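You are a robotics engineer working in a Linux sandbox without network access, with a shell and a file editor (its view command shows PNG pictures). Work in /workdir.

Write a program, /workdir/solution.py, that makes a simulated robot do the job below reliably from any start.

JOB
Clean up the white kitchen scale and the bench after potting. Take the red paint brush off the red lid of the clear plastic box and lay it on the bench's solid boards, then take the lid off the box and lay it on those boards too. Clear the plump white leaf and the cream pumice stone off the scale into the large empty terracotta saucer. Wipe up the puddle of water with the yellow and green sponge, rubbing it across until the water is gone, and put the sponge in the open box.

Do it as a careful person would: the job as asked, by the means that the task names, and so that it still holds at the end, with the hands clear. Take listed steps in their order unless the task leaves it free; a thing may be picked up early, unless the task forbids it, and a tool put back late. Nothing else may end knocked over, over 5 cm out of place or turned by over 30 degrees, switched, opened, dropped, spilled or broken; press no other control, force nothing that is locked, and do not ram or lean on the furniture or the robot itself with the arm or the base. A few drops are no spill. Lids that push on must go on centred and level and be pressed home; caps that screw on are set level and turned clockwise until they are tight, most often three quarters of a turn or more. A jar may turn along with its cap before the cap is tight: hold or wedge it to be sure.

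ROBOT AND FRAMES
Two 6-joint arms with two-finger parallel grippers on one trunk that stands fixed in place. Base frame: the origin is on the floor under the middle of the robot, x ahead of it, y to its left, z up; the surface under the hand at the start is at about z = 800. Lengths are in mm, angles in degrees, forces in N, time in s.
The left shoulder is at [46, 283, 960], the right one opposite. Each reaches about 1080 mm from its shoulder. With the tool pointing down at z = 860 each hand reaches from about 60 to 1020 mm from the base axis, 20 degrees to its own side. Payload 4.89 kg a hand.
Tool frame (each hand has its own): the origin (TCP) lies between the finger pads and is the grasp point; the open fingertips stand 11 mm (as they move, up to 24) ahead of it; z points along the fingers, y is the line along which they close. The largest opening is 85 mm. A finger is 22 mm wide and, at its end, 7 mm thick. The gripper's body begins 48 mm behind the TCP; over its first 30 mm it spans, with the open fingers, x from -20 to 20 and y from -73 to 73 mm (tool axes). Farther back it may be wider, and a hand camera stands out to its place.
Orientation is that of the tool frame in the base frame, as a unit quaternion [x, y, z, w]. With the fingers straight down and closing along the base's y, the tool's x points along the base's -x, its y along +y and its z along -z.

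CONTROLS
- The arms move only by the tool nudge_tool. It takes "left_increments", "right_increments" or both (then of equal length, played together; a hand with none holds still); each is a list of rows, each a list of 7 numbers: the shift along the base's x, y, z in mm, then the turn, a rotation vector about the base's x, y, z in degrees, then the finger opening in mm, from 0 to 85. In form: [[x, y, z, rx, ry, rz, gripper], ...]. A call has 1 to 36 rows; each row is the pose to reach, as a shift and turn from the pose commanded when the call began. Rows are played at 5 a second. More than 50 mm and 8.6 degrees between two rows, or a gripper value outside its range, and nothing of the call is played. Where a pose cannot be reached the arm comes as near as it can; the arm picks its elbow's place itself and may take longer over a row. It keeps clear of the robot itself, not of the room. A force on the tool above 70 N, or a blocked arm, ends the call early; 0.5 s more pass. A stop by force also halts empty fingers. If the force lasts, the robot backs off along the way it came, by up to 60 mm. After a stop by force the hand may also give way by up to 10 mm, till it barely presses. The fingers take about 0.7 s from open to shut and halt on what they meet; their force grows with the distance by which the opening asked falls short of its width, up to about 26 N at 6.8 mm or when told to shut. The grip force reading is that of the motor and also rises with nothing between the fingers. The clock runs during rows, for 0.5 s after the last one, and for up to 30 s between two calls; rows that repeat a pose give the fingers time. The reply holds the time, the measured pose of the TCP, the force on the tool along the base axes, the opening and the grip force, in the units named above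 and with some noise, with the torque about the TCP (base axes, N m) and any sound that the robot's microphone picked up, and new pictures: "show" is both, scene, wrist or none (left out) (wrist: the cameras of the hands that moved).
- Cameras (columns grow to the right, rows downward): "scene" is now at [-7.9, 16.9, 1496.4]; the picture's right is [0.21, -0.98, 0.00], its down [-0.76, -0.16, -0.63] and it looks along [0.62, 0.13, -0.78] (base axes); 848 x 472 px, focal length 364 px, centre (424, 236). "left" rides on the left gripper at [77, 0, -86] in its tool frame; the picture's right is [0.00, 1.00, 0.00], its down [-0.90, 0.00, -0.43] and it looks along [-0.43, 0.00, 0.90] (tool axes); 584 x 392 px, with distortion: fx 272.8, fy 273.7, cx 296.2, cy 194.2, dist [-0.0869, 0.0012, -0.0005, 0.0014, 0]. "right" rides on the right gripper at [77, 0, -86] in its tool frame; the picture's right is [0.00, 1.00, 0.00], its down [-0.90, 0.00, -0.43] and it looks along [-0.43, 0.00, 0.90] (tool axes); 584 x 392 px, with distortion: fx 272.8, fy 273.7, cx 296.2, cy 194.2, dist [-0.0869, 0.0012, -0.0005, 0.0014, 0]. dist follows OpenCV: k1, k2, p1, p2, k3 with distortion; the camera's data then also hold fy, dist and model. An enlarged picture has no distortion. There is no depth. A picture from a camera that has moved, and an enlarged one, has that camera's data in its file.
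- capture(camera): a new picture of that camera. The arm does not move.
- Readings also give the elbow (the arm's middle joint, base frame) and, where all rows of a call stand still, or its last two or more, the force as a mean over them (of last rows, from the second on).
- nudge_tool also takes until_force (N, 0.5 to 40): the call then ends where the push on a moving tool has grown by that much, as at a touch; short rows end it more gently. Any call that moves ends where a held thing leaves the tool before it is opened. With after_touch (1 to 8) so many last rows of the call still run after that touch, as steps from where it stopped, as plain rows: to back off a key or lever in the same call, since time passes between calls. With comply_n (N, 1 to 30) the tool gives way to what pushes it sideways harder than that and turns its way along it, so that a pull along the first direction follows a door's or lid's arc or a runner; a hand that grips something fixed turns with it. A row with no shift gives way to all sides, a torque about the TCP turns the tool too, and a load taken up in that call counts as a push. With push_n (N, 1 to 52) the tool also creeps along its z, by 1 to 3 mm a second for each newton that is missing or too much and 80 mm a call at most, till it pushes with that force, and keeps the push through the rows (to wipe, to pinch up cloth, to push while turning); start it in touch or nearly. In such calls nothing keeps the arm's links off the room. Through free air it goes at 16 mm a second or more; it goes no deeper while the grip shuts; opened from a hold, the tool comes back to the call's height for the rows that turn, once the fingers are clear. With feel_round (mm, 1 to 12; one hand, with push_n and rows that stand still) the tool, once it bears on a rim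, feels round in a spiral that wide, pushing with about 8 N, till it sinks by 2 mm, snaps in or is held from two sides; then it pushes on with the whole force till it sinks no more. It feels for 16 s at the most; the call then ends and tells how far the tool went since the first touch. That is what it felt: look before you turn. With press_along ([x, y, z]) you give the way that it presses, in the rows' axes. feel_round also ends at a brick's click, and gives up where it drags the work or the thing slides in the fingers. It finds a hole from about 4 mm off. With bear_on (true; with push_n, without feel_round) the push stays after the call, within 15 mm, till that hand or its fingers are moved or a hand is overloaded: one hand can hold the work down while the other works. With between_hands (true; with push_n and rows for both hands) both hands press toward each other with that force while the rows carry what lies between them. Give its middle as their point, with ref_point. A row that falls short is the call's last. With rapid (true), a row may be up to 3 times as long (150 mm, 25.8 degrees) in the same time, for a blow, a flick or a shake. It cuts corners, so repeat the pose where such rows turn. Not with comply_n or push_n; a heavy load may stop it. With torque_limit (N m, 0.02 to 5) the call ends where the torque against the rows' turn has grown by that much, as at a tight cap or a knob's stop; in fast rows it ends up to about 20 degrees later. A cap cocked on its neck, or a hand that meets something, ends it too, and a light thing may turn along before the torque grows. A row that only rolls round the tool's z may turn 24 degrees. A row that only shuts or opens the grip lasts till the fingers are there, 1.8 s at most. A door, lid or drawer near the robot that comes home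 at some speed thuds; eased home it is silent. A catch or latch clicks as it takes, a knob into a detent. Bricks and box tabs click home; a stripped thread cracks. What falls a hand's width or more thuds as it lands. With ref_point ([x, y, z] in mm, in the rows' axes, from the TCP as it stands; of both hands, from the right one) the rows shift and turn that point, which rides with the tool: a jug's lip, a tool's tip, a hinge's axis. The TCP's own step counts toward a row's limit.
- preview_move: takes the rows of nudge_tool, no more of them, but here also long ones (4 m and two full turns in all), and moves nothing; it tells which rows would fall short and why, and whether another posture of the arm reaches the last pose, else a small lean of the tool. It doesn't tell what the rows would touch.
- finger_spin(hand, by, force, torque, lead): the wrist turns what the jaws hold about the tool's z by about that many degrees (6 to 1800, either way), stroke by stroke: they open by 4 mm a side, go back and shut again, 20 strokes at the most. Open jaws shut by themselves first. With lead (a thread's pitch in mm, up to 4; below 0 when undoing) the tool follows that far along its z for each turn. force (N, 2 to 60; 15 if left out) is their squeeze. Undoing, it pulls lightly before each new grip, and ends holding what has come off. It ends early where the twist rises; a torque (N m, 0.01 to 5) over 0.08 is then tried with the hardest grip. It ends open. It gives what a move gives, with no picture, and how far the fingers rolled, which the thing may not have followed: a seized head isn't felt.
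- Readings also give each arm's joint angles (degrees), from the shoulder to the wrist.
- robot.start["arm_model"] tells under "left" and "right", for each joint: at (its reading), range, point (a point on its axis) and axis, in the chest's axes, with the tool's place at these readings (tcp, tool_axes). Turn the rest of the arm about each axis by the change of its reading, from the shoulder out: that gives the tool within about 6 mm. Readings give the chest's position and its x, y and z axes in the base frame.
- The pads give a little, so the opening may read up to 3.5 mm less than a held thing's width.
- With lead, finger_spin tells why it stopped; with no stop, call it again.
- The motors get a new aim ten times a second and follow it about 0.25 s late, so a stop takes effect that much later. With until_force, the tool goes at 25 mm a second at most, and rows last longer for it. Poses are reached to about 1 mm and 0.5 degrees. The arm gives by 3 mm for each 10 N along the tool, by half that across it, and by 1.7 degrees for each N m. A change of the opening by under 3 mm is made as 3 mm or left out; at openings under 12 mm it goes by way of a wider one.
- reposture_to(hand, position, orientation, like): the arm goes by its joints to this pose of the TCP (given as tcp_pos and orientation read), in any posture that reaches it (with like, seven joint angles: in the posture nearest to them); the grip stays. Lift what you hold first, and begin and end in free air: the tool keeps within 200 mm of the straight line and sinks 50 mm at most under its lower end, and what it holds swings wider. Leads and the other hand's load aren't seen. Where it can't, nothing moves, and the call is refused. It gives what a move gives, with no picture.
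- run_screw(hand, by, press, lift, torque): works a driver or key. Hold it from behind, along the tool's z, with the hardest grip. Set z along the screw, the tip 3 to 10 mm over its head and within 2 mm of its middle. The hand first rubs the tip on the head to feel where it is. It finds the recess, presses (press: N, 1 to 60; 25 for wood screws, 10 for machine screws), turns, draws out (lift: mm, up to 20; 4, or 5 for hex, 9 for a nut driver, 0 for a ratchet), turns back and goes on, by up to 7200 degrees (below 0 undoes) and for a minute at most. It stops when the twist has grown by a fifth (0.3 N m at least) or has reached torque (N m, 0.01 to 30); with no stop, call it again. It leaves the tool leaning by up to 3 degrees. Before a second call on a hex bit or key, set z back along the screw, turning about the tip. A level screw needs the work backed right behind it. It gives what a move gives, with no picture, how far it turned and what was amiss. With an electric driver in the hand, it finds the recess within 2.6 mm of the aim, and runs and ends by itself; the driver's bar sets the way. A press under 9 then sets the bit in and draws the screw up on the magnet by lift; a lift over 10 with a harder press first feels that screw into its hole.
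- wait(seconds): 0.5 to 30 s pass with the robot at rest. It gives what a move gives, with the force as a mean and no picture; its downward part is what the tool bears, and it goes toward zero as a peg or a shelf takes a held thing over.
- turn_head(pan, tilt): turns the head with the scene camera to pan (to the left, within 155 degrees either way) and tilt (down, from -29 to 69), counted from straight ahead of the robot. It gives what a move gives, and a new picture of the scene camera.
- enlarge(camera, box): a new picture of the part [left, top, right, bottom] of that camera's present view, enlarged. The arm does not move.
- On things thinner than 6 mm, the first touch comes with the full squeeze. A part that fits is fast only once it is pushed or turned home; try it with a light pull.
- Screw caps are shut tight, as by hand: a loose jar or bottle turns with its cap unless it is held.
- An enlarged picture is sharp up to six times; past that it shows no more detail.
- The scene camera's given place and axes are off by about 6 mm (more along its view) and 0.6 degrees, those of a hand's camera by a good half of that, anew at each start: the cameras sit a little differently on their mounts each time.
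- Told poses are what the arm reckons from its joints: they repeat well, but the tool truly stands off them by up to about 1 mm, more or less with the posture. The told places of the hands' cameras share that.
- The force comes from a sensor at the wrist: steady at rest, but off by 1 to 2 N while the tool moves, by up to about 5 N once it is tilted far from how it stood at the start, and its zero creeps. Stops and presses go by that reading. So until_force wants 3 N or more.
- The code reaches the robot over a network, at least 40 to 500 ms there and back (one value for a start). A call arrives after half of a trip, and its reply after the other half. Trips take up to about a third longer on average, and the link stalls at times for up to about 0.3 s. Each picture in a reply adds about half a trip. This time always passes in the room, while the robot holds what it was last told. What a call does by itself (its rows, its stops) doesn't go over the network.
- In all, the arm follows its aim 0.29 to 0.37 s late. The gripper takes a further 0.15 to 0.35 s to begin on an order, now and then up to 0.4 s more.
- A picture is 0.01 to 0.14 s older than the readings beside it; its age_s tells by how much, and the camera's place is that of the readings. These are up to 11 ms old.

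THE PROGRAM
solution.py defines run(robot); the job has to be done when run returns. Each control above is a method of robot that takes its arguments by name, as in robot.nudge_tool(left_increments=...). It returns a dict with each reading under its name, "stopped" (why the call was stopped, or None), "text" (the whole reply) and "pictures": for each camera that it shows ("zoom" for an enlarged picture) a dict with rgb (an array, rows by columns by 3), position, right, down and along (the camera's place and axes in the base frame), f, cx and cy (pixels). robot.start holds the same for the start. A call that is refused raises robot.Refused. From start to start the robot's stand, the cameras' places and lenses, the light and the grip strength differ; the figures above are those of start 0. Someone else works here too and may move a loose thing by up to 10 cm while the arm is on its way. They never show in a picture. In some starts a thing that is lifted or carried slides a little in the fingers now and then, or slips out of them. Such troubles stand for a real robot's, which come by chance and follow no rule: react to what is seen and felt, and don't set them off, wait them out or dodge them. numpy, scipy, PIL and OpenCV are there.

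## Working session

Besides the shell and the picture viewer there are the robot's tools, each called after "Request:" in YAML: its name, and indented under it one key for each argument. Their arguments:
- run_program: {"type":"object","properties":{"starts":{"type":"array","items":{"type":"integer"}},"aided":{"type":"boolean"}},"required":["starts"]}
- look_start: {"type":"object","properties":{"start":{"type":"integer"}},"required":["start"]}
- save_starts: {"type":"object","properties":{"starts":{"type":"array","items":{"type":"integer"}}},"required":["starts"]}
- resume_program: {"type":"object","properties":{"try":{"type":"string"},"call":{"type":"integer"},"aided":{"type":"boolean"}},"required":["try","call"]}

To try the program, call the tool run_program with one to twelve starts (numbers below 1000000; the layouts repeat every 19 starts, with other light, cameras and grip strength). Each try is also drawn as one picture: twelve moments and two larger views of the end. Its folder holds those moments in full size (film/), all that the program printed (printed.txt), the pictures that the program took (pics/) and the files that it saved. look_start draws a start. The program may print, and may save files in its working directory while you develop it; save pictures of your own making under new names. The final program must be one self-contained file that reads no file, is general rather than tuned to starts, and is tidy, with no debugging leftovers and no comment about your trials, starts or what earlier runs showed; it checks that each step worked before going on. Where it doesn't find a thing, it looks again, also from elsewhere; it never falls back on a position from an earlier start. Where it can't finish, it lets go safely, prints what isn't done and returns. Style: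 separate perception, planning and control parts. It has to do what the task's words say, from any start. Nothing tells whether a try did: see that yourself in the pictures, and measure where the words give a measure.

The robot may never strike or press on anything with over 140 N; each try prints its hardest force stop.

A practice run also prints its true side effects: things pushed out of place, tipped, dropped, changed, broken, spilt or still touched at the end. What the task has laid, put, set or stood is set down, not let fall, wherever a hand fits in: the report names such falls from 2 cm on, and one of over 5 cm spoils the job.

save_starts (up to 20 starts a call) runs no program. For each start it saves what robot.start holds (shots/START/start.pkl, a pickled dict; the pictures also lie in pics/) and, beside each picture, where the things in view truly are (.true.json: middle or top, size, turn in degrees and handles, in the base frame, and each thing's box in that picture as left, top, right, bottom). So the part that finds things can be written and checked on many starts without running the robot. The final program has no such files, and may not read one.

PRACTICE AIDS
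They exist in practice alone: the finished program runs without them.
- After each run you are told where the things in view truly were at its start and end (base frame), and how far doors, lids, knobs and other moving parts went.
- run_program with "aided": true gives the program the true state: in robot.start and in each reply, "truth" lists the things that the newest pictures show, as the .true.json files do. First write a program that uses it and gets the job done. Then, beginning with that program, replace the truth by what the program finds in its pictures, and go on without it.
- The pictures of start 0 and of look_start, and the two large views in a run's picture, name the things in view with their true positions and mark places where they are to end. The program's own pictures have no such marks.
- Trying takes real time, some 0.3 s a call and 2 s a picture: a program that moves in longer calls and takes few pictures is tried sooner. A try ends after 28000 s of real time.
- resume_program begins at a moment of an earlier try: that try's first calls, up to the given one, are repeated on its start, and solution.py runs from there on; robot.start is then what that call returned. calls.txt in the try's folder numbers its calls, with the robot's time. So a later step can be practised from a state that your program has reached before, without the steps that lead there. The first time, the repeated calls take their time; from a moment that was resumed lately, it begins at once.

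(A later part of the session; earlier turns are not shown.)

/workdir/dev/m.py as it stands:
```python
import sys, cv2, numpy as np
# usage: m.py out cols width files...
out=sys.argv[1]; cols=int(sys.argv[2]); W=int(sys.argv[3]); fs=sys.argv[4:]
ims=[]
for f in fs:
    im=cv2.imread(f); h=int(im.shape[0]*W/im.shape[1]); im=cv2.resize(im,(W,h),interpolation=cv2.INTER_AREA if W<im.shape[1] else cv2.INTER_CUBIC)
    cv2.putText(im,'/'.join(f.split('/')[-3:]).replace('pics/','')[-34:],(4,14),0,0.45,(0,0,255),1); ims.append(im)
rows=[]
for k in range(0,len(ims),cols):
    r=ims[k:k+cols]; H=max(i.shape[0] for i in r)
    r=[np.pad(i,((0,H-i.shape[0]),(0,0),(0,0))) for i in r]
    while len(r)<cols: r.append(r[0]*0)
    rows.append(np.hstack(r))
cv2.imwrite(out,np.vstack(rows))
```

Request:
run_program:
  starts: [2,3,6,7,9,10,11,12,13,14,15,16]
  aided: true

```text
start 2: the program ran to its end; ended at 801 s after 545 calls; force stops 0; side effects: none; picture: runs/019_start2/film.png
truly, at the start (base frame, mm): paint brush middle [667.0, -315.0, 872.0], turned 11.0 degrees; potting bench top [760.0, -300.0, 800.0], turned -90.0 degrees; cuttings box middle [650.0, -300.0, 830.0], turned 1.0 degrees; cocoon plant leaf middle [691.0, 155.0, 823.0], turned -90.0 degrees; pot saucer middle [890.0, 120.0, 810.0], turned -90.0 degrees; pumice stone middle [692.0, 83.0, 829.0], turned -88.0 degrees; sponge middle [670.0, -100.0, 816.0]; lid middle [650.0, -300.0, 859.0], turned 1.0 degrees; kitchen scale tare button middle [584.0, 65.0, 819.0], slid to -0.0 (shut 0.0, open 2.0); kitchen scale middle [670.0, 120.0, 809.0], turned -90.0 degrees; lid middle [900.0, 255.0, 894.0], turned -90.0 degrees
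truly, at the end (base frame, mm): paint brush middle [660.0, -600.0, 806.0], turned 11.0 degrees; potting bench top [760.0, -300.0, 800.0], turned -90.0 degrees; cuttings box middle [650.0, -301.0, 830.0], turned 1.0 degrees; cocoon plant leaf middle [909.0, 123.0, 810.0], turned 0.0 degrees; pot saucer middle [890.0, 120.0, 810.0], turned -90.0 degrees; pumice stone middle [865.0, 118.0, 816.0], turned -110.0 degrees; sponge middle [757.0, -278.0, 848.0]; lid middle [657.0, -442.0, 813.0], turned 1.0 degrees; kitchen scale tare button middle [584.0, 65.0, 819.0], slid to -0.0 (shut 0.0, open 2.0); kitchen scale middle [670.0, 120.0, 809.0], turned -90.0 degrees
truly, parts that move: kitchen scale tare button slides from 0 (shut) to 2 (open) mm: -0 at the start, -0 to -0 on the way, -0 at the end; label drawer slides from 0 (shut) to 320 (open) mm: 0 at the start, 0 to 0 on the way, 0 at the end; tool drawer slides from 0 (shut) to 320 (open) mm: 0 at the start, 0 to 0 on the way, 0 at the end; sprung prong of the tweezer spoon turns from 0 (shut) to 15 (open) degrees: -0 at the start, -0 to -0 on the way, -0 at the end; cloth drawer slides from 0 (shut) to 320 (open) mm: 0 at the start, 0 to 0 on the way, 0 at the end
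Setback: the sponge is not in the hand.
Setback: the sponge was not found.
Setback: the sponge was not found.
Setback: the sponge is seen at another place each time.
Setback: the sponge is seen at another place each time.
Setback: the sponge was not found.
Not done: wipe up the puddle; put the sponge in the box; take the hands clear.

start 3: the program ran to its end; ended at 365 s after 186 calls; force stops 0; side effects: none; picture: runs/019_start3/film.png
truly, at the start (base frame, mm): paint brush middle [717.0, -265.0, 872.0], turned 11.0 degrees; potting bench top [810.0, -250.0, 800.0], turned -90.0 degrees; cuttings box middle [700.0, -250.0, 830.0], turned 1.0 degrees; cocoon plant leaf middle [741.0, 205.0, 823.0], turned -90.0 degrees; pot saucer middle [940.0, 170.0, 810.0], turned -90.0 degrees; pumice stone middle [742.0, 133.0, 829.0], turned -88.0 degrees; sponge middle [720.0, -50.0, 816.0]; lid middle [700.0, -250.0, 859.0], turned 1.0 degrees; kitchen scale tare button middle [634.0, 115.0, 819.0], slid to -0.0 (shut 0.0, open 2.0); kitchen scale middle [720.0, 170.0, 809.0], turned -90.0 degrees; lid middle [950.0, 305.0, 894.0], turned -90.0 degrees; fertiliser jar middle [950.0, 305.0, 849.0], turned -90.0 degrees; label drawer middle [767.0, 288.0, 705.0], slid to 0.0 (shut 0.0, open 320.0)
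truly, at the end (base frame, mm): paint brush middle [709.0, -549.0, 806.0], turned 12.0 degrees; potting bench top [810.0, -250.0, 800.0], turned -90.0 degrees; cuttings box middle [700.0, -249.0, 830.0], turned 0.0 degrees; cocoon plant leaf middle [961.0, 172.0, 810.0], turned 0.0 degrees; pot saucer middle [940.0, 170.0, 810.0], turned -90.0 degrees; pumice stone middle [917.0, 166.0, 816.0], turned -83.0 degrees; sponge middle [693.0, -248.0, 820.0]; lid middle [708.0, -391.0, 813.0], turned 1.0 degrees; kitchen scale tare button middle [634.0, 115.0, 819.0], slid to -0.0 (shut 0.0, open 2.0); kitchen scale middle [720.0, 170.0, 809.0], turned -90.0 degrees
truly, parts that move: kitchen scale tare button slides from 0 (shut) to 2 (open) mm: -0 at the start, -0 to -0 on the way, -0 at the end; label drawer slides from 0 (shut) to 320 (open) mm: 0 at the start, 0 to 0 on the way, 0 at the end; tool drawer slides from 0 (shut) to 320 (open) mm: 0 at the start, 0 to 0 on the way, 0 at the end; sprung prong of the tweezer spoon turns from 0 (shut) to 15 (open) degrees: -0 at the start, -0 to -0 on the way, -0 at the end; cloth drawer slides from 0 (shut) to 320 (open) mm: 0 at the start, 0 to 0 on the way, 0 at the end
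The job is done.

start 6: the program ran to its end; ended at 362 s after 187 calls; force stops 0; side effects: none; picture: runs/019_start6/film.png
truly, at the start (base frame, mm): paint brush middle [667.0, -315.0, 872.0], turned 11.0 degrees; potting bench top [760.0, -300.0, 800.0], turned -90.0 degrees; cuttings box middle [650.0, -300.0, 830.0], turned 1.0 degrees; cocoon plant leaf middle [691.0, 155.0, 823.0], turned -90.0 degrees; pot saucer middle [890.0, 120.0, 810.0], turned -90.0 degrees; pumice stone middle [692.0, 83.0, 829.0], turned -88.0 degrees; sponge middle [670.0, -100.0, 816.0]; kitchen scale tare button middle [584.0, 65.0, 819.0], slid to -0.0 (shut 0.0, open 2.0); lid middle [650.0, -300.0, 859.0], turned 1.0 degrees; kitchen scale middle [670.0, 120.0, 809.0], turned -90.0 degrees; lid middle [900.0, 255.0, 894.0], turned -90.0 degrees; shrivelled leaf middle [843.0, -532.0, 803.0], turned -55.0 degrees
truly, at the end (base frame, mm): paint brush middle [660.0, -601.0, 806.0], turned 11.0 degrees; potting bench top [760.0, -300.0, 800.0], turned -90.0 degrees; cuttings box middle [651.0, -301.0, 830.0], turned 1.0 degrees; cocoon plant leaf middle [907.0, 121.0, 810.0], turned 0.0 degrees; pot saucer middle [890.0, 120.0, 810.0], turned -90.0 degrees; pumice stone middle [868.0, 121.0, 816.0], turned -98.0 degrees; sponge middle [632.0, -301.0, 843.0]; lid middle [658.0, -443.0, 813.0], turned 0.0 degrees; kitchen scale tare button middle [584.0, 65.0, 819.0], slid to -0.0 (shut 0.0, open 2.0); kitchen scale middle [670.0, 120.0, 809.0], turned -90.0 degrees
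truly, parts that move: kitchen scale tare button slides from 0 (shut) to 2 (open) mm: -0 at the start, -0 to -0 on the way, -0 at the end; label drawer slides from 0 (shut) to 320 (open) mm: 0 at the start, 0 to 0 on the way, 0 at the end; tool drawer slides from 0 (shut) to 320 (open) mm: 0 at the start, 0 to 0 on the way, 0 at the end; sprung prong of the tweezer spoon turns from 0 (shut) to 15 (open) degrees: -0 at the start, -0 to -0 on the way, -0 at the end; cloth drawer slides from 0 (shut) to 320 (open) mm: 0 at the start, 0 to 0 on the way, 0 at the end
The job is done.

start 7: the program ran to its end; ended at 336 s after 189 calls; force stops 0; side effects: none; picture: runs/019_start7/film.png
truly, at the start (base frame, mm): paint brush middle [717.0, -265.0, 872.0], turned 11.0 degrees; potting bench top [810.0, -250.0, 800.0], turned -90.0 degrees; cuttings box middle [700.0, -250.0, 830.0], turned 1.0 degrees; cocoon plant leaf middle [741.0, 205.0, 823.0], turned -90.0 degrees; pot saucer middle [940.0, 170.0, 810.0], turned -90.0 degrees; pumice stone middle [742.0, 133.0, 829.0], turned -88.0 degrees; sponge middle [720.0, -50.0, 816.0]; kitchen scale tare button middle [634.0, 115.0, 819.0], slid to -0.0 (shut 0.0, open 2.0); lid middle [700.0, -250.0, 859.0], turned 1.0 degrees; kitchen scale middle [720.0, 170.0, 809.0], turned -90.0 degrees; lid middle [950.0, 305.0, 894.0], turned -90.0 degrees
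truly, at the end (base frame, mm): paint brush middle [709.0, -550.0, 806.0], turned 11.0 degrees; potting bench top [810.0, -250.0, 800.0], turned -90.0 degrees; cuttings box middle [700.0, -251.0, 830.0], turned 1.0 degrees; cocoon plant leaf middle [962.0, 171.0, 810.0], turned 3.0 degrees; pot saucer middle [940.0, 170.0, 810.0], turned -90.0 degrees; pumice stone middle [914.0, 169.0, 816.0], turned -105.0 degrees; sponge middle [691.0, -251.0, 820.0]; lid middle [710.0, -393.0, 813.0], turned 0.0 degrees; kitchen scale tare button middle [634.0, 115.0, 819.0], slid to -0.0 (shut 0.0, open 2.0); kitchen scale middle [720.0, 170.0, 809.0], turned -90.0 degrees
truly, parts that move: kitchen scale tare button slides from 0 (shut) to 2 (open) mm: -0 at the start, -0 to -0 on the way, -0 at the end; label drawer slides from 0 (shut) to 320 (open) mm: 0 at the start, 0 to 0 on the way, 0 at the end; tool drawer slides from 0 (shut) to 320 (open) mm: 0 at the start, 0 to 0 on the way, 0 at the end; sprung prong of the tweezer spoon turns from 0 (shut) to 15 (open) degrees: -0 at the start, -0 to -0 on the way, -0 at the end; cloth drawer slides from 0 (shut) to 320 (open) mm: 0 at the start, 0 to 0 on the way, 0 at the end
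The job is done.

start 9: the program ran to its end; ended at 335 s after 178 calls; force stops 0; side effects: none; picture: runs/019_start9/film.png
truly, at the start (base frame, mm): paint brush middle [667.0, -265.0, 872.0], turned 11.0 degrees; potting bench top [760.0, -250.0, 800.0], turned -90.0 degrees; cuttings box middle [650.0, -250.0, 830.0], turned 1.0 degrees; cocoon plant leaf middle [691.0, 205.0, 823.0], turned -90.0 degrees; pot saucer middle [890.0, 170.0, 810.0], turned -90.0 degrees; pumice stone middle [692.0, 133.0, 829.0], turned -88.0 degrees; sponge middle [670.0, -50.0, 816.0]; lid middle [650.0, -250.0, 859.0], turned 1.0 degrees; kitchen scale tare button middle [584.0, 115.0, 819.0], slid to -0.0 (shut 0.0, open 2.0); kitchen scale middle [670.0, 170.0, 809.0], turned -90.0 degrees
truly, at the end (base frame, mm): paint brush middle [659.0, -550.0, 806.0], turned 12.0 degrees; potting bench top [760.0, -250.0, 800.0], turned -90.0 degrees; cuttings box middle [650.0, -251.0, 830.0], turned 1.0 degrees; cocoon plant leaf middle [910.0, 172.0, 810.0], turned 0.0 degrees; pot saucer middle [890.0, 170.0, 810.0], turned -90.0 degrees; pumice stone middle [866.0, 167.0, 816.0], turned -107.0 degrees; sponge middle [644.0, -250.0, 820.0]; lid middle [658.0, -392.0, 813.0], turned 0.0 degrees; kitchen scale tare button middle [584.0, 115.0, 819.0], slid to -0.0 (shut 0.0, open 2.0); kitchen scale middle [670.0, 170.0, 809.0], turned -90.0 degrees
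truly, parts that move: kitchen scale tare button slides from 0 (shut) to 2 (open) mm: -0 at the start, -0 to -0 on the way, -0 at the end; label drawer slides from 0 (shut) to 320 (open) mm: 0 at the start, 0 to 0 on the way, 0 at the end; tool drawer slides from 0 (shut) to 320 (open) mm: 0 at the start, 0 to 0 on the way, 0 at the end; sprung prong of the tweezer spoon turns from 0 (shut) to 15 (open) degrees: -0 at the start, -0 to -0 on the way, -0 at the end; cloth drawer slides from 0 (shut) to 320 (open) mm: 0 at the start, 0 to 0 on the way, 0 at the end
The job is done.

start 10: the program ran to its end; ended at 384 s after 184 calls; force stops 0; side effects: none; picture: runs/019_start10/film.png
truly, at the start (base frame, mm): paint brush middle [667.0, -315.0, 872.0], turned 11.0 degrees; cuttings box middle [650.0, -300.0, 830.0], turned 1.0 degrees; cocoon plant leaf middle [691.0, 155.0, 823.0], turned -90.0 degrees; pot saucer middle [890.0, 120.0, 810.0], turned -90.0 degrees; pumice stone middle [692.0, 83.0, 829.0], turned -88.0 degrees; sponge middle [670.0, -100.0, 816.0]; kitchen scale tare button middle [584.0, 65.0, 819.0], slid to -0.0 (shut 0.0, open 2.0); lid middle [650.0, -300.0, 859.0], turned 1.0 degrees; kitchen scale middle [670.0, 120.0, 809.0], turned -90.0 degrees
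truly, at the end (base frame, mm): paint brush middle [659.0, -600.0, 806.0], turned 11.0 degrees; potting bench top [760.0, -300.0, 800.0], turned -90.0 degrees; cuttings box middle [651.0, -301.0, 830.0], turned 1.0 degrees; cocoon plant leaf middle [907.0, 118.0, 810.0], turned 0.0 degrees; pot saucer middle [890.0, 120.0, 810.0], turned -90.0 degrees; pumice stone middle [868.0, 123.0, 816.0], turned -94.0 degrees; sponge middle [644.0, -301.0, 820.0]; lid middle [659.0, -442.0, 813.0], turned 0.0 degrees; kitchen scale tare button middle [584.0, 65.0, 819.0], slid to -0.0 (shut 0.0, open 2.0); kitchen scale middle [670.0, 120.0, 809.0], turned -90.0 degrees
truly, parts that move: kitchen scale tare button slides from 0 (shut) to 2 (open) mm: -0 at the start, -0 to -0 on the way, -0 at the end; label drawer slides from 0 (shut) to 320 (open) mm: 0 at the start, 0 to 0 on the way, 0 at the end; tool drawer slides from 0 (shut) to 320 (open) mm: 0 at the start, 0 to 0 on the way, 0 at the end; sprung prong of the tweezer spoon turns from 0 (shut) to 15 (open) degrees: -0 at the start, -0 to -0 on the way, -0 at the end; cloth drawer slides from 0 (shut) to 320 (open) mm: 0 at the start, 0 to 0 on the way, 0 at the end
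The job is done.

start 11: the program ran to its end; ended at 328 s after 186 calls; force stops 0; side effects: none; picture: runs/019_start11/film.png
truly, at the start (base frame, mm): paint brush middle [717.0, -265.0, 872.0], turned 11.0 degrees; potting bench top [810.0, -250.0, 800.0], turned -90.0 degrees; cuttings box middle [700.0, -250.0, 830.0], turned 1.0 degrees; cocoon plant leaf middle [741.0, 205.0, 823.0], turned -90.0 degrees; pot saucer middle [940.0, 170.0, 810.0], turned -90.0 degrees; pumice stone middle [742.0, 133.0, 829.0], turned -88.0 degrees; sponge middle [720.0, -50.0, 816.0]; lid middle [700.0, -250.0, 859.0], turned 1.0 degrees; kitchen scale tare button middle [634.0, 115.0, 819.0], slid to -0.0 (shut 0.0, open 2.0); kitchen scale middle [720.0, 170.0, 809.0], turned -90.0 degrees; tool drawer middle [766.0, -250.0, 705.0], slid to 0.0 (shut 0.0, open 320.0)
truly, at the end (base frame, mm): paint brush middle [708.0, -550.0, 806.0], turned 10.0 degrees; potting bench top [810.0, -250.0, 800.0], turned -90.0 degrees; cuttings box middle [700.0, -250.0, 830.0], turned 1.0 degrees; cocoon plant leaf middle [959.0, 165.0, 810.0], turned 1.0 degrees; pot saucer middle [940.0, 170.0, 810.0], turned -90.0 degrees; pumice stone middle [916.0, 176.0, 816.0], turned -116.0 degrees; sponge middle [696.0, -250.0, 820.0]; lid middle [708.0, -391.0, 813.0], turned 1.0 degrees; kitchen scale tare button middle [634.0, 115.0, 819.0], slid to -0.0 (shut 0.0, open 2.0); kitchen scale middle [720.0, 170.0, 809.0], turned -90.0 degrees
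truly, parts that move: kitchen scale tare button slides from 0 (shut) to 2 (open) mm: -0 at the start, -0 to -0 on the way, -0 at the end; tool drawer slides from 0 (shut) to 320 (open) mm: 0 at the start, 0 to 0 on the way, 0 at the end; label drawer slides from 0 (shut) to 320 (open) mm: 0 at the start, 0 to 0 on the way, 0 at the end; sprung prong of the tweezer spoon turns from 0 (shut) to 15 (open) degrees: -0 at the start, -0 to -0 on the way, -0 at the end; cloth drawer slides from 0 (shut) to 320 (open) mm: 0 at the start, 0 to 0 on the way, 0 at the end
The job is done.

start 12: the program ran to its end; ended at 370 s after 177 calls; force stops 0; side effects: none; picture: runs/019_start12/film.png
truly, at the start (base frame, mm): paint brush middle [667.0, -215.0, 872.0], turned 11.0 degrees; potting bench top [760.0, -200.0, 800.0], turned -90.0 degrees; cuttings box middle [650.0, -200.0, 830.0], turned 1.0 degrees; cocoon plant leaf middle [691.0, 255.0, 823.0], turned -90.0 degrees; pot saucer middle [890.0, 220.0, 810.0], turned -90.0 degrees; pumice stone middle [692.0, 183.0, 829.0], turned -88.0 degrees; sponge middle [670.0, 0.0, 816.0]; kitchen scale tare button middle [584.0, 165.0, 819.0], slid to -0.0 (shut 0.0, open 2.0); kitchen scale middle [670.0, 220.0, 809.0], turned -90.0 degrees; lid middle [650.0, -200.0, 859.0], turned 1.0 degrees; lid middle [900.0, 355.0, 894.0], turned -90.0 degrees; label drawer middle [717.0, 338.0, 705.0], slid to 0.0 (shut 0.0, open 320.0); fertiliser jar middle [900.0, 355.0, 849.0], turned -90.0 degrees
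truly, at the end (base frame, mm): paint brush middle [658.0, -499.0, 806.0], turned 11.0 degrees; potting bench top [760.0, -200.0, 800.0], turned -90.0 degrees; cuttings box middle [650.0, -199.0, 830.0], turned 1.0 degrees; cocoon plant leaf middle [910.0, 223.0, 810.0], turned 0.0 degrees; pot saucer middle [890.0, 220.0, 810.0], turned -90.0 degrees; pumice stone middle [868.0, 216.0, 816.0], turned -85.0 degrees; sponge middle [645.0, -199.0, 820.0]; kitchen scale tare button middle [584.0, 165.0, 819.0], slid to -0.0 (shut 0.0, open 2.0); lid middle [660.0, -341.0, 813.0], turned 0.0 degrees; kitchen scale middle [670.0, 220.0, 809.0], turned -90.0 degrees; sprung prong of the tweezer spoon middle [676.0, -722.0, 805.0], turned to -0.0 degrees (shut 0.0, open 15.0)
truly, parts that move: kitchen scale tare button slides from 0 (shut) to 2 (open) mm: -0 at the start, -0 to -0 on the way, -0 at the end; label drawer slides from 0 (shut) to 320 (open) mm: 0 at the start, 0 to 0 on the way, 0 at the end; sprung prong of the tweezer spoon turns from 0 (shut) to 15 (open) degrees: -0 at the start, -0 to -0 on the way, -0 at the end; tool drawer slides from 0 (shut) to 320 (open) mm: 0 at the start, 0 to 0 on the way, 0 at the end; cloth drawer slides from 0 (shut) to 320 (open) mm: 0 at the start, 0 to 0 on the way, 0 at the end
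The job is done.

start 13: the program ran to its end; ended at 328 s after 177 calls; force stops 0; side effects: none; picture: runs/019_start13/film.png
truly, at the start (base frame, mm): paint brush middle [667.0, -265.0, 872.0], turned 11.0 degrees; cuttings box middle [650.0, -250.0, 830.0], turned 1.0 degrees; cocoon plant leaf middle [691.0, 205.0, 823.0], turned -90.0 degrees; pot saucer middle [890.0, 170.0, 810.0], turned -90.0 degrees; pumice stone middle [692.0, 133.0, 829.0], turned -88.0 degrees; sponge middle [670.0, -50.0, 816.0]; lid middle [650.0, -250.0, 859.0], turned 1.0 degrees; kitchen scale tare button middle [584.0, 115.0, 819.0], slid to -0.0 (shut 0.0, open 2.0); kitchen scale middle [670.0, 170.0, 809.0], turned -90.0 degrees
truly, at the end (base frame, mm): paint brush middle [658.0, -549.0, 806.0], turned 10.0 degrees; potting bench top [760.0, -250.0, 800.0], turned -90.0 degrees; cuttings box middle [650.0, -250.0, 830.0], turned 1.0 degrees; cocoon plant leaf middle [911.0, 170.0, 810.0], turned 0.0 degrees; pot saucer middle [890.0, 170.0, 810.0], turned -90.0 degrees; pumice stone middle [865.0, 171.0, 816.0], turned -101.0 degrees; sponge middle [642.0, -251.0, 820.0]; lid middle [659.0, -391.0, 813.0], turned 0.0 degrees; kitchen scale tare button middle [584.0, 115.0, 819.0], slid to -0.0 (shut 0.0, open 2.0); kitchen scale middle [670.0, 170.0, 809.0], turned -90.0 degrees
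truly, parts that move: kitchen scale tare button slides from 0 (shut) to 2 (open) mm: -0 at the start, -0 to -0 on the way, -0 at the end; label drawer slides from 0 (shut) to 320 (open) mm: 0 at the start, 0 to 0 on the way, 0 at the end; tool drawer slides from 0 (shut) to 320 (open) mm: 0 at the start, 0 to 0 on the way, 0 at the end; sprung prong of the tweezer spoon turns from 0 (shut) to 15 (open) degrees: -0 at the start, -0 to -0 on the way, -0 at the end; cloth drawer slides from 0 (shut) to 320 (open) mm: 0 at the start, 0 to 0 on the way, 0 at the end
The job is done.

start 14: the program ran to its end; ended at 285 s after 156 calls; force stops 0; side effects: sponge was laid on the spill, not wiped over it; picture: runs/019_start14/film.png
truly, at the start (base frame, mm): paint brush middle [667.0, -315.0, 872.0], turned 11.0 degrees; potting bench top [760.0, -300.0, 800.0], turned -90.0 degrees; cuttings box middle [650.0, -300.0, 830.0], turned 1.0 degrees; cocoon plant leaf middle [691.0, 155.0, 823.0], turned -90.0 degrees; pot saucer middle [890.0, 120.0, 810.0], turned -90.0 degrees; pumice stone middle [692.0, 83.0, 829.0], turned -88.0 degrees; sponge middle [670.0, -100.0, 816.0]; lid middle [650.0, -300.0, 859.0], turned 1.0 degrees; kitchen scale middle [670.0, 120.0, 809.0], turned -90.0 degrees; kitchen scale tare button middle [584.0, 65.0, 819.0], slid to -0.0 (shut 0.0, open 2.0); lid middle [900.0, 255.0, 894.0], turned -90.0 degrees; fertiliser jar middle [900.0, 255.0, 849.0], turned -90.0 degrees; tool drawer middle [716.0, -300.0, 705.0], slid to 0.0 (shut 0.0, open 320.0); label drawer middle [717.0, 238.0, 705.0], slid to 0.0 (shut 0.0, open 320.0); shrivelled leaf middle [843.0, -532.0, 803.0], turned -55.0 degrees
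truly, at the end (base frame, mm): paint brush middle [657.0, -597.0, 806.0], turned 10.0 degrees; potting bench top [760.0, -300.0, 800.0], turned -90.0 degrees; cuttings box middle [650.0, -299.0, 830.0], turned 0.0 degrees; cocoon plant leaf middle [691.0, 155.0, 823.0], turned -90.0 degrees; pot saucer middle [890.0, 120.0, 810.0], turned -90.0 degrees; pumice stone middle [692.0, 83.0, 829.0], turned -88.0 degrees; sponge middle [670.0, -100.0, 816.0]; lid middle [667.0, -379.0, 838.0], turned 6.0 degrees; kitchen scale tare button middle [584.0, 65.0, 819.0], slid to -0.0 (shut 0.0, open 2.0); kitchen scale middle [670.0, 120.0, 809.0], turned -90.0 degrees
truly, parts that move: kitchen scale tare button slides from 0 (shut) to 2 (open) mm: -0 at the start, -0 to -0 on the way, -0 at the end; tool drawer slides from 0 (shut) to 320 (open) mm: 0 at the start, 0 to 0 on the way, 0 at the end; label drawer slides from 0 (shut) to 320 (open) mm: 0 at the start, 0 to 0 on the way, 0 at the end; sprung prong of the tweezer spoon turns from 0 (shut) to 15 (open) degrees: -0 at the start, -0 to -0 on the way, -0 at the end; cloth drawer slides from 0 (shut) to 320 (open) mm: 0 at the start, 0 to 0 on the way, 0 at the end
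Setback: right hand: stopped in row 6 (right hand): the held thing left the tool; the commanded pose is now the measured one.
Setback: the fingers did not meet the lid.
Setback: the fingers did not meet the lid.
Setback: the fingers did not meet the lid.
Setback: the fingers did not meet the lid.
Setback: the fingers did not meet the lid.
Not done: lay the lid on the boards; clear the leaf into the saucer; clear the stone into the saucer; wipe up the puddle; put the sponge in the box; take the hands clear.

start 15: the program ran to its end; ended at 350 s after 186 calls; force stops 0; side effects: none; picture: runs/019_start15/film.png
truly, at the start (base frame, mm): paint brush middle [717.0, -265.0, 872.0], turned 11.0 degrees; potting bench top [810.0, -250.0, 800.0], turned -90.0 degrees; cuttings box middle [700.0, -250.0, 830.0], turned 1.0 degrees; cocoon plant leaf middle [741.0, 205.0, 823.0], turned -90.0 degrees; pot saucer middle [940.0, 170.0, 810.0], turned -90.0 degrees; pumice stone middle [742.0, 133.0, 829.0], turned -88.0 degrees; sponge middle [720.0, -50.0, 816.0]; kitchen scale tare button middle [634.0, 115.0, 819.0], slid to -0.0 (shut 0.0, open 2.0); lid middle [700.0, -250.0, 859.0], turned 1.0 degrees; kitchen scale middle [720.0, 170.0, 809.0], turned -90.0 degrees
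truly, at the end (base frame, mm): paint brush middle [709.0, -551.0, 806.0], turned 12.0 degrees; potting bench top [810.0, -250.0, 800.0], turned -90.0 degrees; cuttings box middle [700.0, -250.0, 830.0], turned 1.0 degrees; cocoon plant leaf middle [961.0, 166.0, 810.0], turned -1.0 degrees; pot saucer middle [940.0, 170.0, 810.0], turned -90.0 degrees; pumice stone middle [917.0, 177.0, 816.0], turned -93.0 degrees; sponge middle [693.0, -250.0, 820.0]; lid middle [710.0, -392.0, 813.0], turned 0.0 degrees; kitchen scale tare button middle [634.0, 115.0, 819.0], slid to -0.0 (shut 0.0, open 2.0); kitchen scale middle [720.0, 170.0, 809.0], turned -90.0 degrees
truly, parts that move: kitchen scale tare button slides from 0 (shut) to 2 (open) mm: -0 at the start, -0 to -0 on the way, -0 at the end; label drawer slides from 0 (shut) to 320 (open) mm: 0 at the start, 0 to 0 on the way, 0 at the end; tool drawer slides from 0 (shut) to 320 (open) mm: 0 at the start, 0 to 0 on the way, 0 at the end; sprung prong of the tweezer spoon turns from 0 (shut) to 15 (open) degrees: -0 at the start, -0 to -0 on the way, -0 at the end; cloth drawer slides from 0 (shut) to 320 (open) mm: 0 at the start, 0 to 0 on the way, 0 at the end
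The job is done.

start 16: the program ran to its end; ended at 331 s after 184 calls; force stops 0; side effects: none; picture: runs/019_start16/film.png
truly, at the start (base frame, mm): paint brush middle [667.0, -315.0, 872.0], turned 11.0 degrees; potting bench top [760.0, -300.0, 800.0], turned -90.0 degrees; cuttings box middle [650.0, -300.0, 830.0], turned 1.0 degrees; cocoon plant leaf middle [691.0, 155.0, 823.0], turned -90.0 degrees; pot saucer middle [890.0, 120.0, 810.0], turned -90.0 degrees; pumice stone middle [692.0, 83.0, 829.0], turned -88.0 degrees; sponge middle [670.0, -100.0, 816.0]; kitchen scale tare button middle [584.0, 65.0, 819.0], slid to -0.0 (shut 0.0, open 2.0); kitchen scale middle [670.0, 120.0, 809.0], turned -90.0 degrees; lid middle [650.0, -300.0, 859.0], turned 1.0 degrees; lid middle [900.0, 255.0, 894.0], turned -90.0 degrees; label drawer middle [717.0, 238.0, 705.0], slid to 0.0 (shut 0.0, open 320.0)
truly, at the end (base frame, mm): paint brush middle [659.0, -599.0, 806.0], turned 10.0 degrees; potting bench top [760.0, -300.0, 800.0], turned -90.0 degrees; cuttings box middle [651.0, -300.0, 830.0], turned 1.0 degrees; cocoon plant leaf middle [910.0, 122.0, 810.0], turned 0.0 degrees; pot saucer middle [890.0, 120.0, 810.0], turned -90.0 degrees; pumice stone middle [866.0, 119.0, 816.0], turned -104.0 degrees; sponge middle [644.0, -300.0, 820.0]; lid middle [660.0, -441.0, 813.0], turned 0.0 degrees; kitchen scale tare button middle [584.0, 65.0, 819.0], slid to -0.0 (shut 0.0, open 2.0); kitchen scale middle [670.0, 120.0, 809.0], turned -90.0 degrees
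truly, parts that move: kitchen scale tare button slides from 0 (shut) to 2 (open) mm: -0 at the start, -0 to -0 on the way, -0 at the end; label drawer slides from 0 (shut) to 320 (open) mm: 0 at the start, 0 to 0 on the way, 0 at the end; tool drawer slides from 0 (shut) to 320 (open) mm: 0 at the start, 0 to 0 on the way, 0 at the end; sprung prong of the tweezer spoon turns from 0 (shut) to 15 (open) degrees: -0 at the start, -0 to -0 on the way, -0 at the end; cloth drawer slides from 0 (shut) to 320 (open) mm: 0 at the start, 0 to 0 on the way, 0 at the end
The job is done.
```

```bash
cd /workdir && grep -n -E "true|stop|heard|PUD" runs/019_start2/log.txt | grep -A30 -m1 "PUDDLE (array(\[8" | tail -n 5 | cut -c1-170; grep -n "sponge" runs/019_start2/log.txt | sed -n 20,60p | cut -c1-150; echo; tail -n 22 runs/019_start6/log.txt | cut -c1-170; echo; grep -B4 -A24 "left the tool" runs/019_start14/log.txt | cut -c1-170
```

```text
178:154 t287 r 14 [ 804. -161.  847.] gap 38.0 gf 3.2 F [-2.9, -1.3, 4.6] stopped in row 11 (right hand): TOUCH
179:      true sponge [845.0, -161.0, 824.0] -> [847.0, -161.0, 816.0] None None
182:      true sponge [847.0, -161.0, 816.0] -> [849.0, -42.0, 817.0] None None
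184:      true sponge [849.0, -42.0, 817.0] -> [849.0, -156.0, 817.0] None None
186:      true sponge [849.0, -156.0, 817.0] -> [850.0, -42.0, 817.0] None None
209:      true sponge [863.0, -223.0, 823.0] -> [846.0, -224.0, 847.0] None None
212:      true sponge [846.0, -224.0, 847.0] -> [846.0, -224.0, 888.0] None None
215:      true sponge [846.0, -224.0, 890.0] -> [757.0, -278.0, 848.0] None None
218:   LOC sponge none 
221:   LOC sponge [ 755. -302.] yaw 79 z 800 s 0.43 err [ -2.  -23.8] 79
224:   LOC sponge none 
227:   LOC sponge none 
230:   LOC sponge [ 748. -264.] yaw -85 z 800 s 0.46 err [-8.5 14.3] -85
233:   LOC sponge none 
236:   LOC sponge none 
239:   LOC sponge none 
242:   LOC sponge none 
246:   LOC sponge none 
249:   LOC sponge none 
252:   LOC sponge none 
255:   LOC sponge none 
258:   LOC sponge none 
260:   LOC sponge none 
262:   LOC sponge [977. 286.] yaw 14 z 800 s 0.53 err [220.4 563.6] 14
270:   LOC sponge none 
273:   LOC sponge none 
276:   LOC sponge none 
279:   LOC sponge none 
282:   LOC sponge [ 754. -302.] yaw 80 z 800 s 0.43 err [ -2.6 -24. ] 80
285:   LOC sponge none 
288:   LOC sponge none 
291:   LOC sponge [ 748. -264.] yaw -85 z 800 s 0.46 err [-8.7 14.4] -85
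294:   LOC sponge none 
297:   LOC sponge none 
300:   LOC sponge none 
303:   LOC sponge none 
306:   LOC sponge none 
308:   LOC sponge none 
310:   LOC sponge [982. 295.] yaw -2 z 800 s 0.44 err [224.9 573.4] -2
318:   LOC sponge none 
321:   LOC sponge none 
324:   LOC sponge none 
327:   LOC sponge none 
330:   LOC sponge [ 755. -302.] yaw 79 z 800 s 0.42 err [ -1.6 -24.5] 79
333:   LOC sponge none 
336:   LOC sponge none 

      true sponge [864.0, -225.0, 823.0] -> [848.0, -225.0, 849.0] None None
174 capture taken
   PUDDLE None
176 t342 r 13 [ 661. -301.  956.] gap 38.1 gf 2.0 F [-0.2, 0.9, -0.4] 
      true sponge [848.0, -225.0, 849.0] -> [669.0, -302.0, 895.0] None None
177 capture taken
   LOC box [ 651. -301.] yaw 1 z 800 s 0.60 err [ 0.  -0.1] -0
178 t345 r 4 [ 632. -301.  953.] gap 38.1 gf 2.0 F [-0.6, 1.0, -0.6] 
      true sponge [669.0, -302.0, 895.0] -> [640.0, -302.0, 892.0] None None
179 t350 r 24 [ 632. -301.  897.] gap 38.5 gf 2.2 F [-1.3, 1.1, 2.1] stopped in row 22 (right hand): TOUCH
      true sponge [640.0, -302.0, 892.0] -> [641.0, -302.0, 843.0] None None
180 t352 r 3 [ 632. -301.  897.] gap 58.5 gf 1.1 F [-1.1, 0.6, 0.9] 
      true sponge [641.0, -302.0, 843.0] -> [641.0, -302.0, 848.0] None None
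181 t354 r 3 [ 632. -301.  897.] gap 70.3 gf 0.1 F [-0.7, 0.7, 0.0] 
      true sponge [641.0, -302.0, 848.0] -> [632.0, -301.0, 843.0] None None
182 t356 r 5 [ 632. -301.  946.] gap 70.3 gf 0.1 F [-0.5, 0.4, -0.2] 
184 t358 r 4 [ 651. -301.  990.] gap 85.1 gf 0.1 F [-0.7, 0.6, 0.0] 
185 capture taken
   LOC sponge [ 632. -297.] yaw -2 z 804 s 0.70 err [0.2 4. ] -2
186 capture taken
   LOC box [ 650. -301.] yaw 1 z 800 s 0.58 err [-1.  -0.3] -0
187 t362 r 7 [ 500. -450. 1099.] gap 85.1 gf 0.1 F [-0.5, 0.4, -0.4] 

52 t116 r 8 [ 650. -341.  896.] gap 12.0 gf 25.5 F [0.0, -0.4, -0.2] heard: pop
      true lid [651.0, -299.0, 859.0] -> [650.0, -299.0, 867.0] 0.0 0
53 t117 r 4 [ 649. -340.  926.] gap 12.0 gf 25.8 F [0.4, -0.2, -0.3] 
      true lid [650.0, -299.0, 867.0] -> [650.0, -298.0, 897.0] 0.0 0
54 t119 r 13 [ 655. -432.  925.] gap 0.0 gf 20.5 F [0.3, 0.0, 0.2] stopped in row 6 (right hand): the held thing left the tool; the commanded pose is now the measured one
      true lid [650.0, -298.0, 897.0] -> [660.0, -375.0, 842.0] 14.0 48
55 t120 r 1 [ 655. -433.  950.] gap 0.0 gf 20.8 F [0.3, 0.0, -0.1] 
56 t122 r 7 [ 499. -450. 1099.] gap 85.2 gf 0.0 F [0.4, -0.4, 0.7] 
57 t124 l 3 [ 597. -300.  820.] gap 85.2 gf 0.0 F [2.0, 1.5, -1.0] 
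      true lid [661.0, -375.0, 841.0] -> [667.0, -379.0, 838.0] 6.0 40
58 t126 l 9 [ 534. -300.  848.] gap 85.2 gf 0.0 F [1.9, 1.5, -0.8] 
59 t132 l 25 [ 520.  -99. 1000.] gap 85.2 gf 0.1 F [-0.3, -0.4, -0.7] 
60 t136 l 13 [ 479.  331. 1100.] gap 85.2 gf 0.1 F [0.6, 0.0, 0.5] 
62 t138 r 6 [ 649. -440. 1090.] gap 85.2 gf 0.0 F [-0.1, 0.3, 0.4] 
63 capture taken
65 t140 r 6 [ 649. -589. 1090.] gap 85.2 gf 0.1 F [0.2, 0.1, 0.5] 
66 capture taken
68 t143 r 9 [ 650. -298.  990.] gap 85.2 gf 0.0 F [0.6, -0.8, 0.7] 
69 capture taken
   LOC lid [ 670. -382.] yaw 23 z 805 s 0.58 err [ 2.9 -3.2] 17
71 t147 r 4 [ 670. -382.  990.] gap 85.2 gf 0.1 F [0.0, 0.7, 0.4] 
72 capture taken
   LOC lid [ 665. -373.] yaw 10 z 805 s 0.78 err [-1.7  5.5] 4
73 t153 r 6 [ 672. -416.  893.] gap 29.7 gf 0.0 F [0.7, -0.4, 0.3] 
74 capture taken
   LOC lid [ 667. -370.] yaw 7 z 851 s 0.76 err [-0.3  8.8] 1
75 t156 r 6 [ 672. -412.  934.] gap 29.7 gf 0.0 F [0.1, -0.3, 0.4] 
76 t158 r 4 [ 672. -412.  904.] gap 29.7 gf 0.1 F [0.3, -0.7, 1.3] 
77 t163 r 22 [ 672. -412.  882.] gap 29.7 gf 0.1 F [-0.1, -0.4, 0.7] 
```

```bash
cd /workdir && f2=$(ls runs/019_start2/pics/*right.png); echo "$f2" | wc -l; echo "$f2" | sed -n 14,26p; ls runs/019_start6/pics/*right.png | tail -n 4;  ls runs/019_start14/pics/*right.png | sed -n 10,16p
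```

```text
124
runs/019_start2/pics/175_right.png
runs/019_start2/pics/177_right.png
runs/019_start2/pics/203_right.png
runs/019_start2/pics/212_right.png
runs/019_start2/pics/215_right.png
runs/019_start2/pics/218_right.png
runs/019_start2/pics/221_right.png
runs/019_start2/pics/224_right.png
runs/019_start2/pics/228_right.png
runs/019_start2/pics/231_right.png
runs/019_start2/pics/234_right.png
runs/019_start2/pics/237_right.png
runs/019_start2/pics/241_right.png
runs/019_start6/pics/207_right.png
runs/019_start6/pics/210_right.png
runs/019_start6/pics/219_right.png
runs/019_start6/pics/220_right.png
runs/019_start14/pics/060_right.png
runs/019_start14/pics/082_right.png
runs/019_start14/pics/086_right.png
runs/019_start14/pics/089_right.png
runs/019_start14/pics/092_right.png
runs/019_start14/pics/095_right.png
runs/019_start14/pics/105_right.png
```

```bash
cd /workdir && python3 dev/m.py viz/a.png 3 500 runs/019_start2/pics/203_right.png runs/019_start2/pics/215_right.png runs/019_start2/pics/218_right.png runs/019_start6/pics/210_right.png runs/019_start6/pics/219_right.png runs/019_start9/pics/$(ls runs/019_start9/pics | grep right.png | tail -n 1) runs/019_start14/pics/089_right.png runs/019_start14/pics/092_right.png runs/019_start14/pics/095_right.png; grep -n -E "sponge|capture|PUD" runs/019_start2/log.txt | sed -n '/^16[0-9]/,/^219/p' | cut -c1-150 | head -40;  sed -n 205,217p runs/019_start2/log.txt | cut -c1-150
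```

```text
163:143 capture taken
164:   PUDDLE (array([852., -99.]), np.int64(3300))
166:146 capture taken
167:   LOC sponge [ 672. -101.] yaw -0 z 800 s 0.90 err [ 1.9 -1. ] -0
169:148 capture taken
170:   LOC sponge [ 671. -101.] yaw -0 z 800 s 0.74 err [ 0.7 -1. ] -0
175:      true sponge [671.0, -100.0, 816.0] -> [671.0, -100.0, 824.0] None None
177:      true sponge [671.0, -100.0, 824.0] -> [845.0, -161.0, 824.0] None None
179:      true sponge [845.0, -161.0, 824.0] -> [847.0, -161.0, 816.0] None None
182:      true sponge [847.0, -161.0, 816.0] -> [849.0, -42.0, 817.0] None None
184:      true sponge [849.0, -42.0, 817.0] -> [849.0, -156.0, 817.0] None None
186:      true sponge [849.0, -156.0, 817.0] -> [850.0, -42.0, 817.0] None None
188:      true sponge [850.0, -42.0, 817.0] -> [849.0, -156.0, 817.0] None None
190:      true sponge [849.0, -156.0, 817.0] -> [847.0, -162.0, 822.0] None None
192:      true sponge [847.0, -162.0, 822.0] -> [860.0, -162.0, 822.0] None None
194:      true sponge [860.0, -162.0, 822.0] -> [861.0, -162.0, 816.0] None None
197:      true sponge [861.0, -162.0, 816.0] -> [863.0, -42.0, 817.0] None None
199:      true sponge [863.0, -42.0, 817.0] -> [863.0, -157.0, 817.0] None None
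201:      true sponge [863.0, -157.0, 817.0] -> [863.0, -41.0, 817.0] None None
203:      true sponge [863.0, -41.0, 817.0] -> [863.0, -157.0, 817.0] None None
205:      true sponge [863.0, -157.0, 817.0] -> [861.0, -162.0, 823.0] None None
207:      true sponge [861.0, -162.0, 823.0] -> [863.0, -223.0, 823.0] None None
209:      true sponge [863.0, -223.0, 823.0] -> [846.0, -224.0, 847.0] None None
210:171 capture taken
212:      true sponge [846.0, -224.0, 847.0] -> [846.0, -224.0, 888.0] None None
215:      true sponge [846.0, -224.0, 890.0] -> [757.0, -278.0, 848.0] None None
217:179 capture taken
218:   LOC sponge none 
220:182 capture taken
221:   LOC sponge [ 755. -302.] yaw 79 z 800 s 0.43 err [ -2.  -23.8] 79
223:185 capture taken
224:   LOC sponge none 
226:188 capture taken
227:   LOC sponge none 
229:191 capture taken
230:   LOC sponge [ 748. -264.] yaw -85 z 800 s 0.46 err [-8.5 14.3] -85
232:194 capture taken
233:   LOC sponge none 
235:197 capture taken
236:   LOC sponge none 
      true sponge [863.0, -157.0, 817.0] -> [861.0, -162.0, 823.0] None None
169 t323 r 6 [ 822. -224.  861.] gap 37.5 gf 1.7 F [-1.2, -0.8, 1.1] 
      true sponge [861.0, -162.0, 823.0] -> [863.0, -223.0, 823.0] None None
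170 t325 r 7 [ 830. -224.  907.] gap 37.5 gf 2.2 F [-0.8, -1.7, 0.4] 
      true sponge [863.0, -223.0, 823.0] -> [846.0, -224.0, 847.0] None None
171 capture taken
172 t327 r 4 [ 829. -224.  948.] gap 37.5 gf 1.8 F [-0.9, -0.3, -0.2] 
      true sponge [846.0, -224.0, 847.0] -> [846.0, -224.0, 888.0] None None
174 t328 r 1 [ 829. -224.  949.] gap 37.5 gf 1.9 F [-0.8, -0.4, 0.2] 
176 t332 r 12 [ 501. -450. 1099.] gap 85.1 gf 0.1 F [1.0, 0.2, 0.0] heard: thud
      true sponge [846.0, -224.0, 890.0] -> [757.0, -278.0, 848.0] None None
178 t335 r 13 [ 859. -162.  989.] gap 85.1 gf 0.1 F [0.2, -0.1, 0.2] 
179 capture taken
```

View /workdir/viz/a.png

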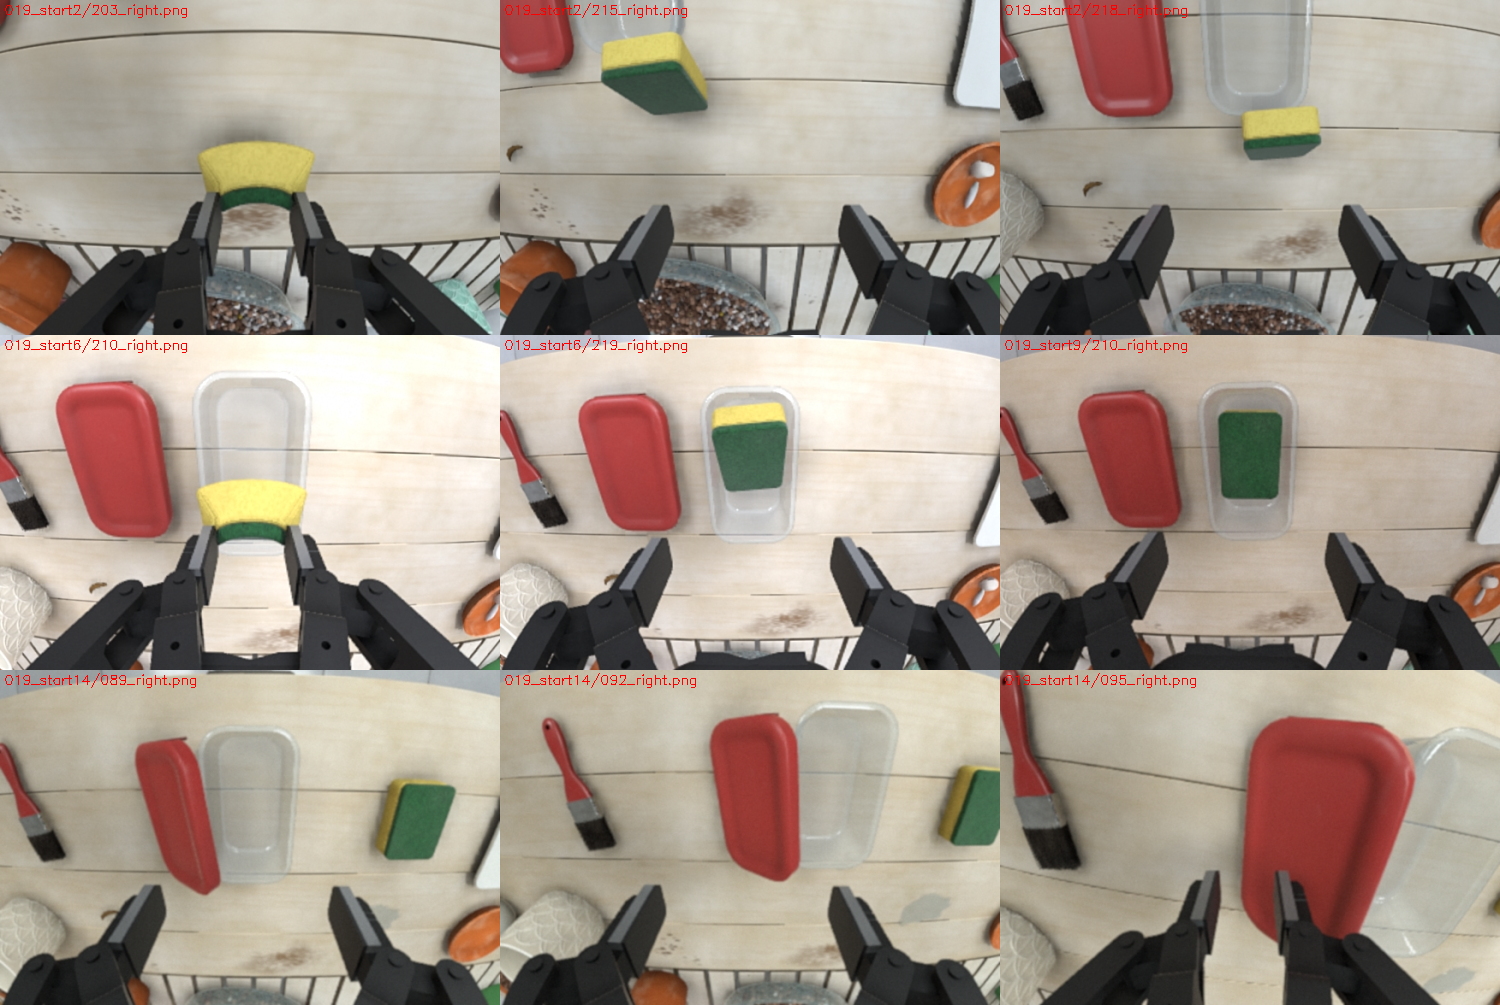

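```bash
cd /workdir && for d in runs/019_start{2,3,6,7,9,10,11,12,13,15,16} runs/018_start{1,4,8}; do echo -n "$d: "; python3 - $d <<'EOF'
import sys,re
L=open(sys.argv[1]+'/log.txt').read().split('\n'); out=[]
for a,b in zip(L,L[1:]):
    if 'true sponge' in b and ' r ' in a:
        p=[float(x) for x in re.search(r'\[([^\]]*)\]',a).group(1).split()]
        q=eval(re.findall(r'\[[^\]]*\]',b)[1]); gf=re.search(r'gf (\S+)',a).group(1)
        out.append('%d/%d(%s)'%(q[0]-p[0],q[2]-p[2],gf))
print(' '.join(out[:2]),'...',' '.join(out[-7:]))
EOF
done; grep -n -i "squee\|grip(" dev/e[5-8].py | head -20
```

```text
runs/019_start2: 41/-38(2.3) 41/-39(2.6) ... 44/-28(3.4) 44/-29(3.5) 41/-39(1.9) 41/-38(1.7) 16/-60(2.2) 17/-60(1.8) 256/-251(0.1)
runs/019_start3: 45/-32(2.5) 44/-32(3.1) ... 44/-32(2.6) 32/-44(2.4) 23/-50(2.0) 23/-49(2.8) 25/-47(2.4) 24/-43(0.3) 12/-63(0.0)
runs/019_start6: 42/-38(2.1) 41/-37(2.3) ... 43/-38(2.0) 20/-58(2.3) 8/-61(2.0) 8/-61(2.0) 9/-54(2.2) 9/-49(1.1) 0/-54(0.1)
runs/019_start7: 44/-36(2.3) 44/-38(2.9) ... 44/-38(1.9) 44/-38(2.6) 23/-58(1.8) 9/-62(2.1) 9/-62(1.1) 20/-53(1.6) 11/-76(0.1)
runs/019_start9: 44/-33(3.0) 43/-33(2.5) ... 44/-34(2.0) 44/-34(2.3) 31/-46(2.6) 22/-52(2.6) 21/-51(2.5) 24/-47(2.3) 13/-63(0.0)
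runs/019_start10: 44/-32(2.5) 44/-32(2.2) ... 44/-34(2.5) 43/-33(3.2) 32/-45(3.0) 22/-50(2.3) 22/-50(2.2) 24/-47(2.5) 12/-63(0.0)
runs/019_start11: 44/-34(2.7) 44/-33(2.3) ... 44/-35(2.3) 44/-35(2.2) 31/-46(2.1) 21/-51(2.4) 21/-52(2.5) 25/-47(2.1) 15/-63(0.1)
runs/019_start12: 45/-33(2.8) 45/-33(2.5) ... 45/-33(3.0) 45/-34(2.7) 33/-45(2.6) 23/-50(2.4) 23/-51(2.3) 26/-47(2.5) 15/-63(0.0)
runs/019_start13: 43/-32(3.2) 43/-32(3.2) ... 43/-34(2.7) 43/-34(2.7) 31/-45(3.1) 21/-51(2.5) 22/-50(2.6) 24/-46(3.1) 11/-63(0.1)
runs/019_start15: 43/-32(3.0) 42/-33(2.6) ... 42/-34(2.9) 42/-33(2.5) 31/-45(2.6) 21/-50(3.2) 21/-50(2.5) 23/-47(2.9) 11/-63(0.0)
runs/019_start16: 43/-34(2.2) 43/-34(3.0) ... 43/-35(1.9) 43/-35(2.9) 30/-47(2.7) 20/-52(2.5) 21/-52(2.6) 23/-47(2.8) 13/-63(0.1)
runs/018_start1: 44/-33(3.0) 45/-33(2.1) ... 44/-34(2.2) 44/-34(2.3) 31/-46(1.8) 22/-52(2.6) 22/-52(1.9) 25/-47(2.6) 14/-63(0.1)
runs/018_start4: 43/-32(2.9) 43/-32(3.0) ... 43/-33(2.3) 43/-33(2.5) 32/-45(2.4) 22/-50(2.5) 22/-50(2.2) 24/-46(2.8) 12/-63(0.0)
runs/018_start8: 43/-32(2.5) 43/-32(2.4) ... 43/-33(2.7) 44/-33(2.5) 30/-46(3.0) 20/-51(2.3) 21/-50(2.7) 24/-47(2.4) 12/-63(0.0)
dev/e5.py:7:    w.grip(h,38,show='wrist')
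dev/e5.py:28:    w.grip(h,50); w.truth(N)
dev/e5.py:29:    w.grip(h,56); w.truth(N)
dev/e6.py:6:        w.grip(h,66,tag=f'Z{z}')
dev/e6.py:7:        w.grip(h,35)
dev/e7.py:8:        w.grip(h,g); Z(); w.truth(N,'right')
dev/e8.py:8:    Rr.go(tcp+[-20,0,50],ys,P); Rr.go(tcp,step=5,until_force=4); Rr.grip(38); Rr.by([0,0,40],step=10,show='wrist'); print(T['sponge'])
dev/e8.py:19:        Rr.grip(g); Rr.look('released'); print(T['sponge']['centre'],T['sponge']['corners'])
```

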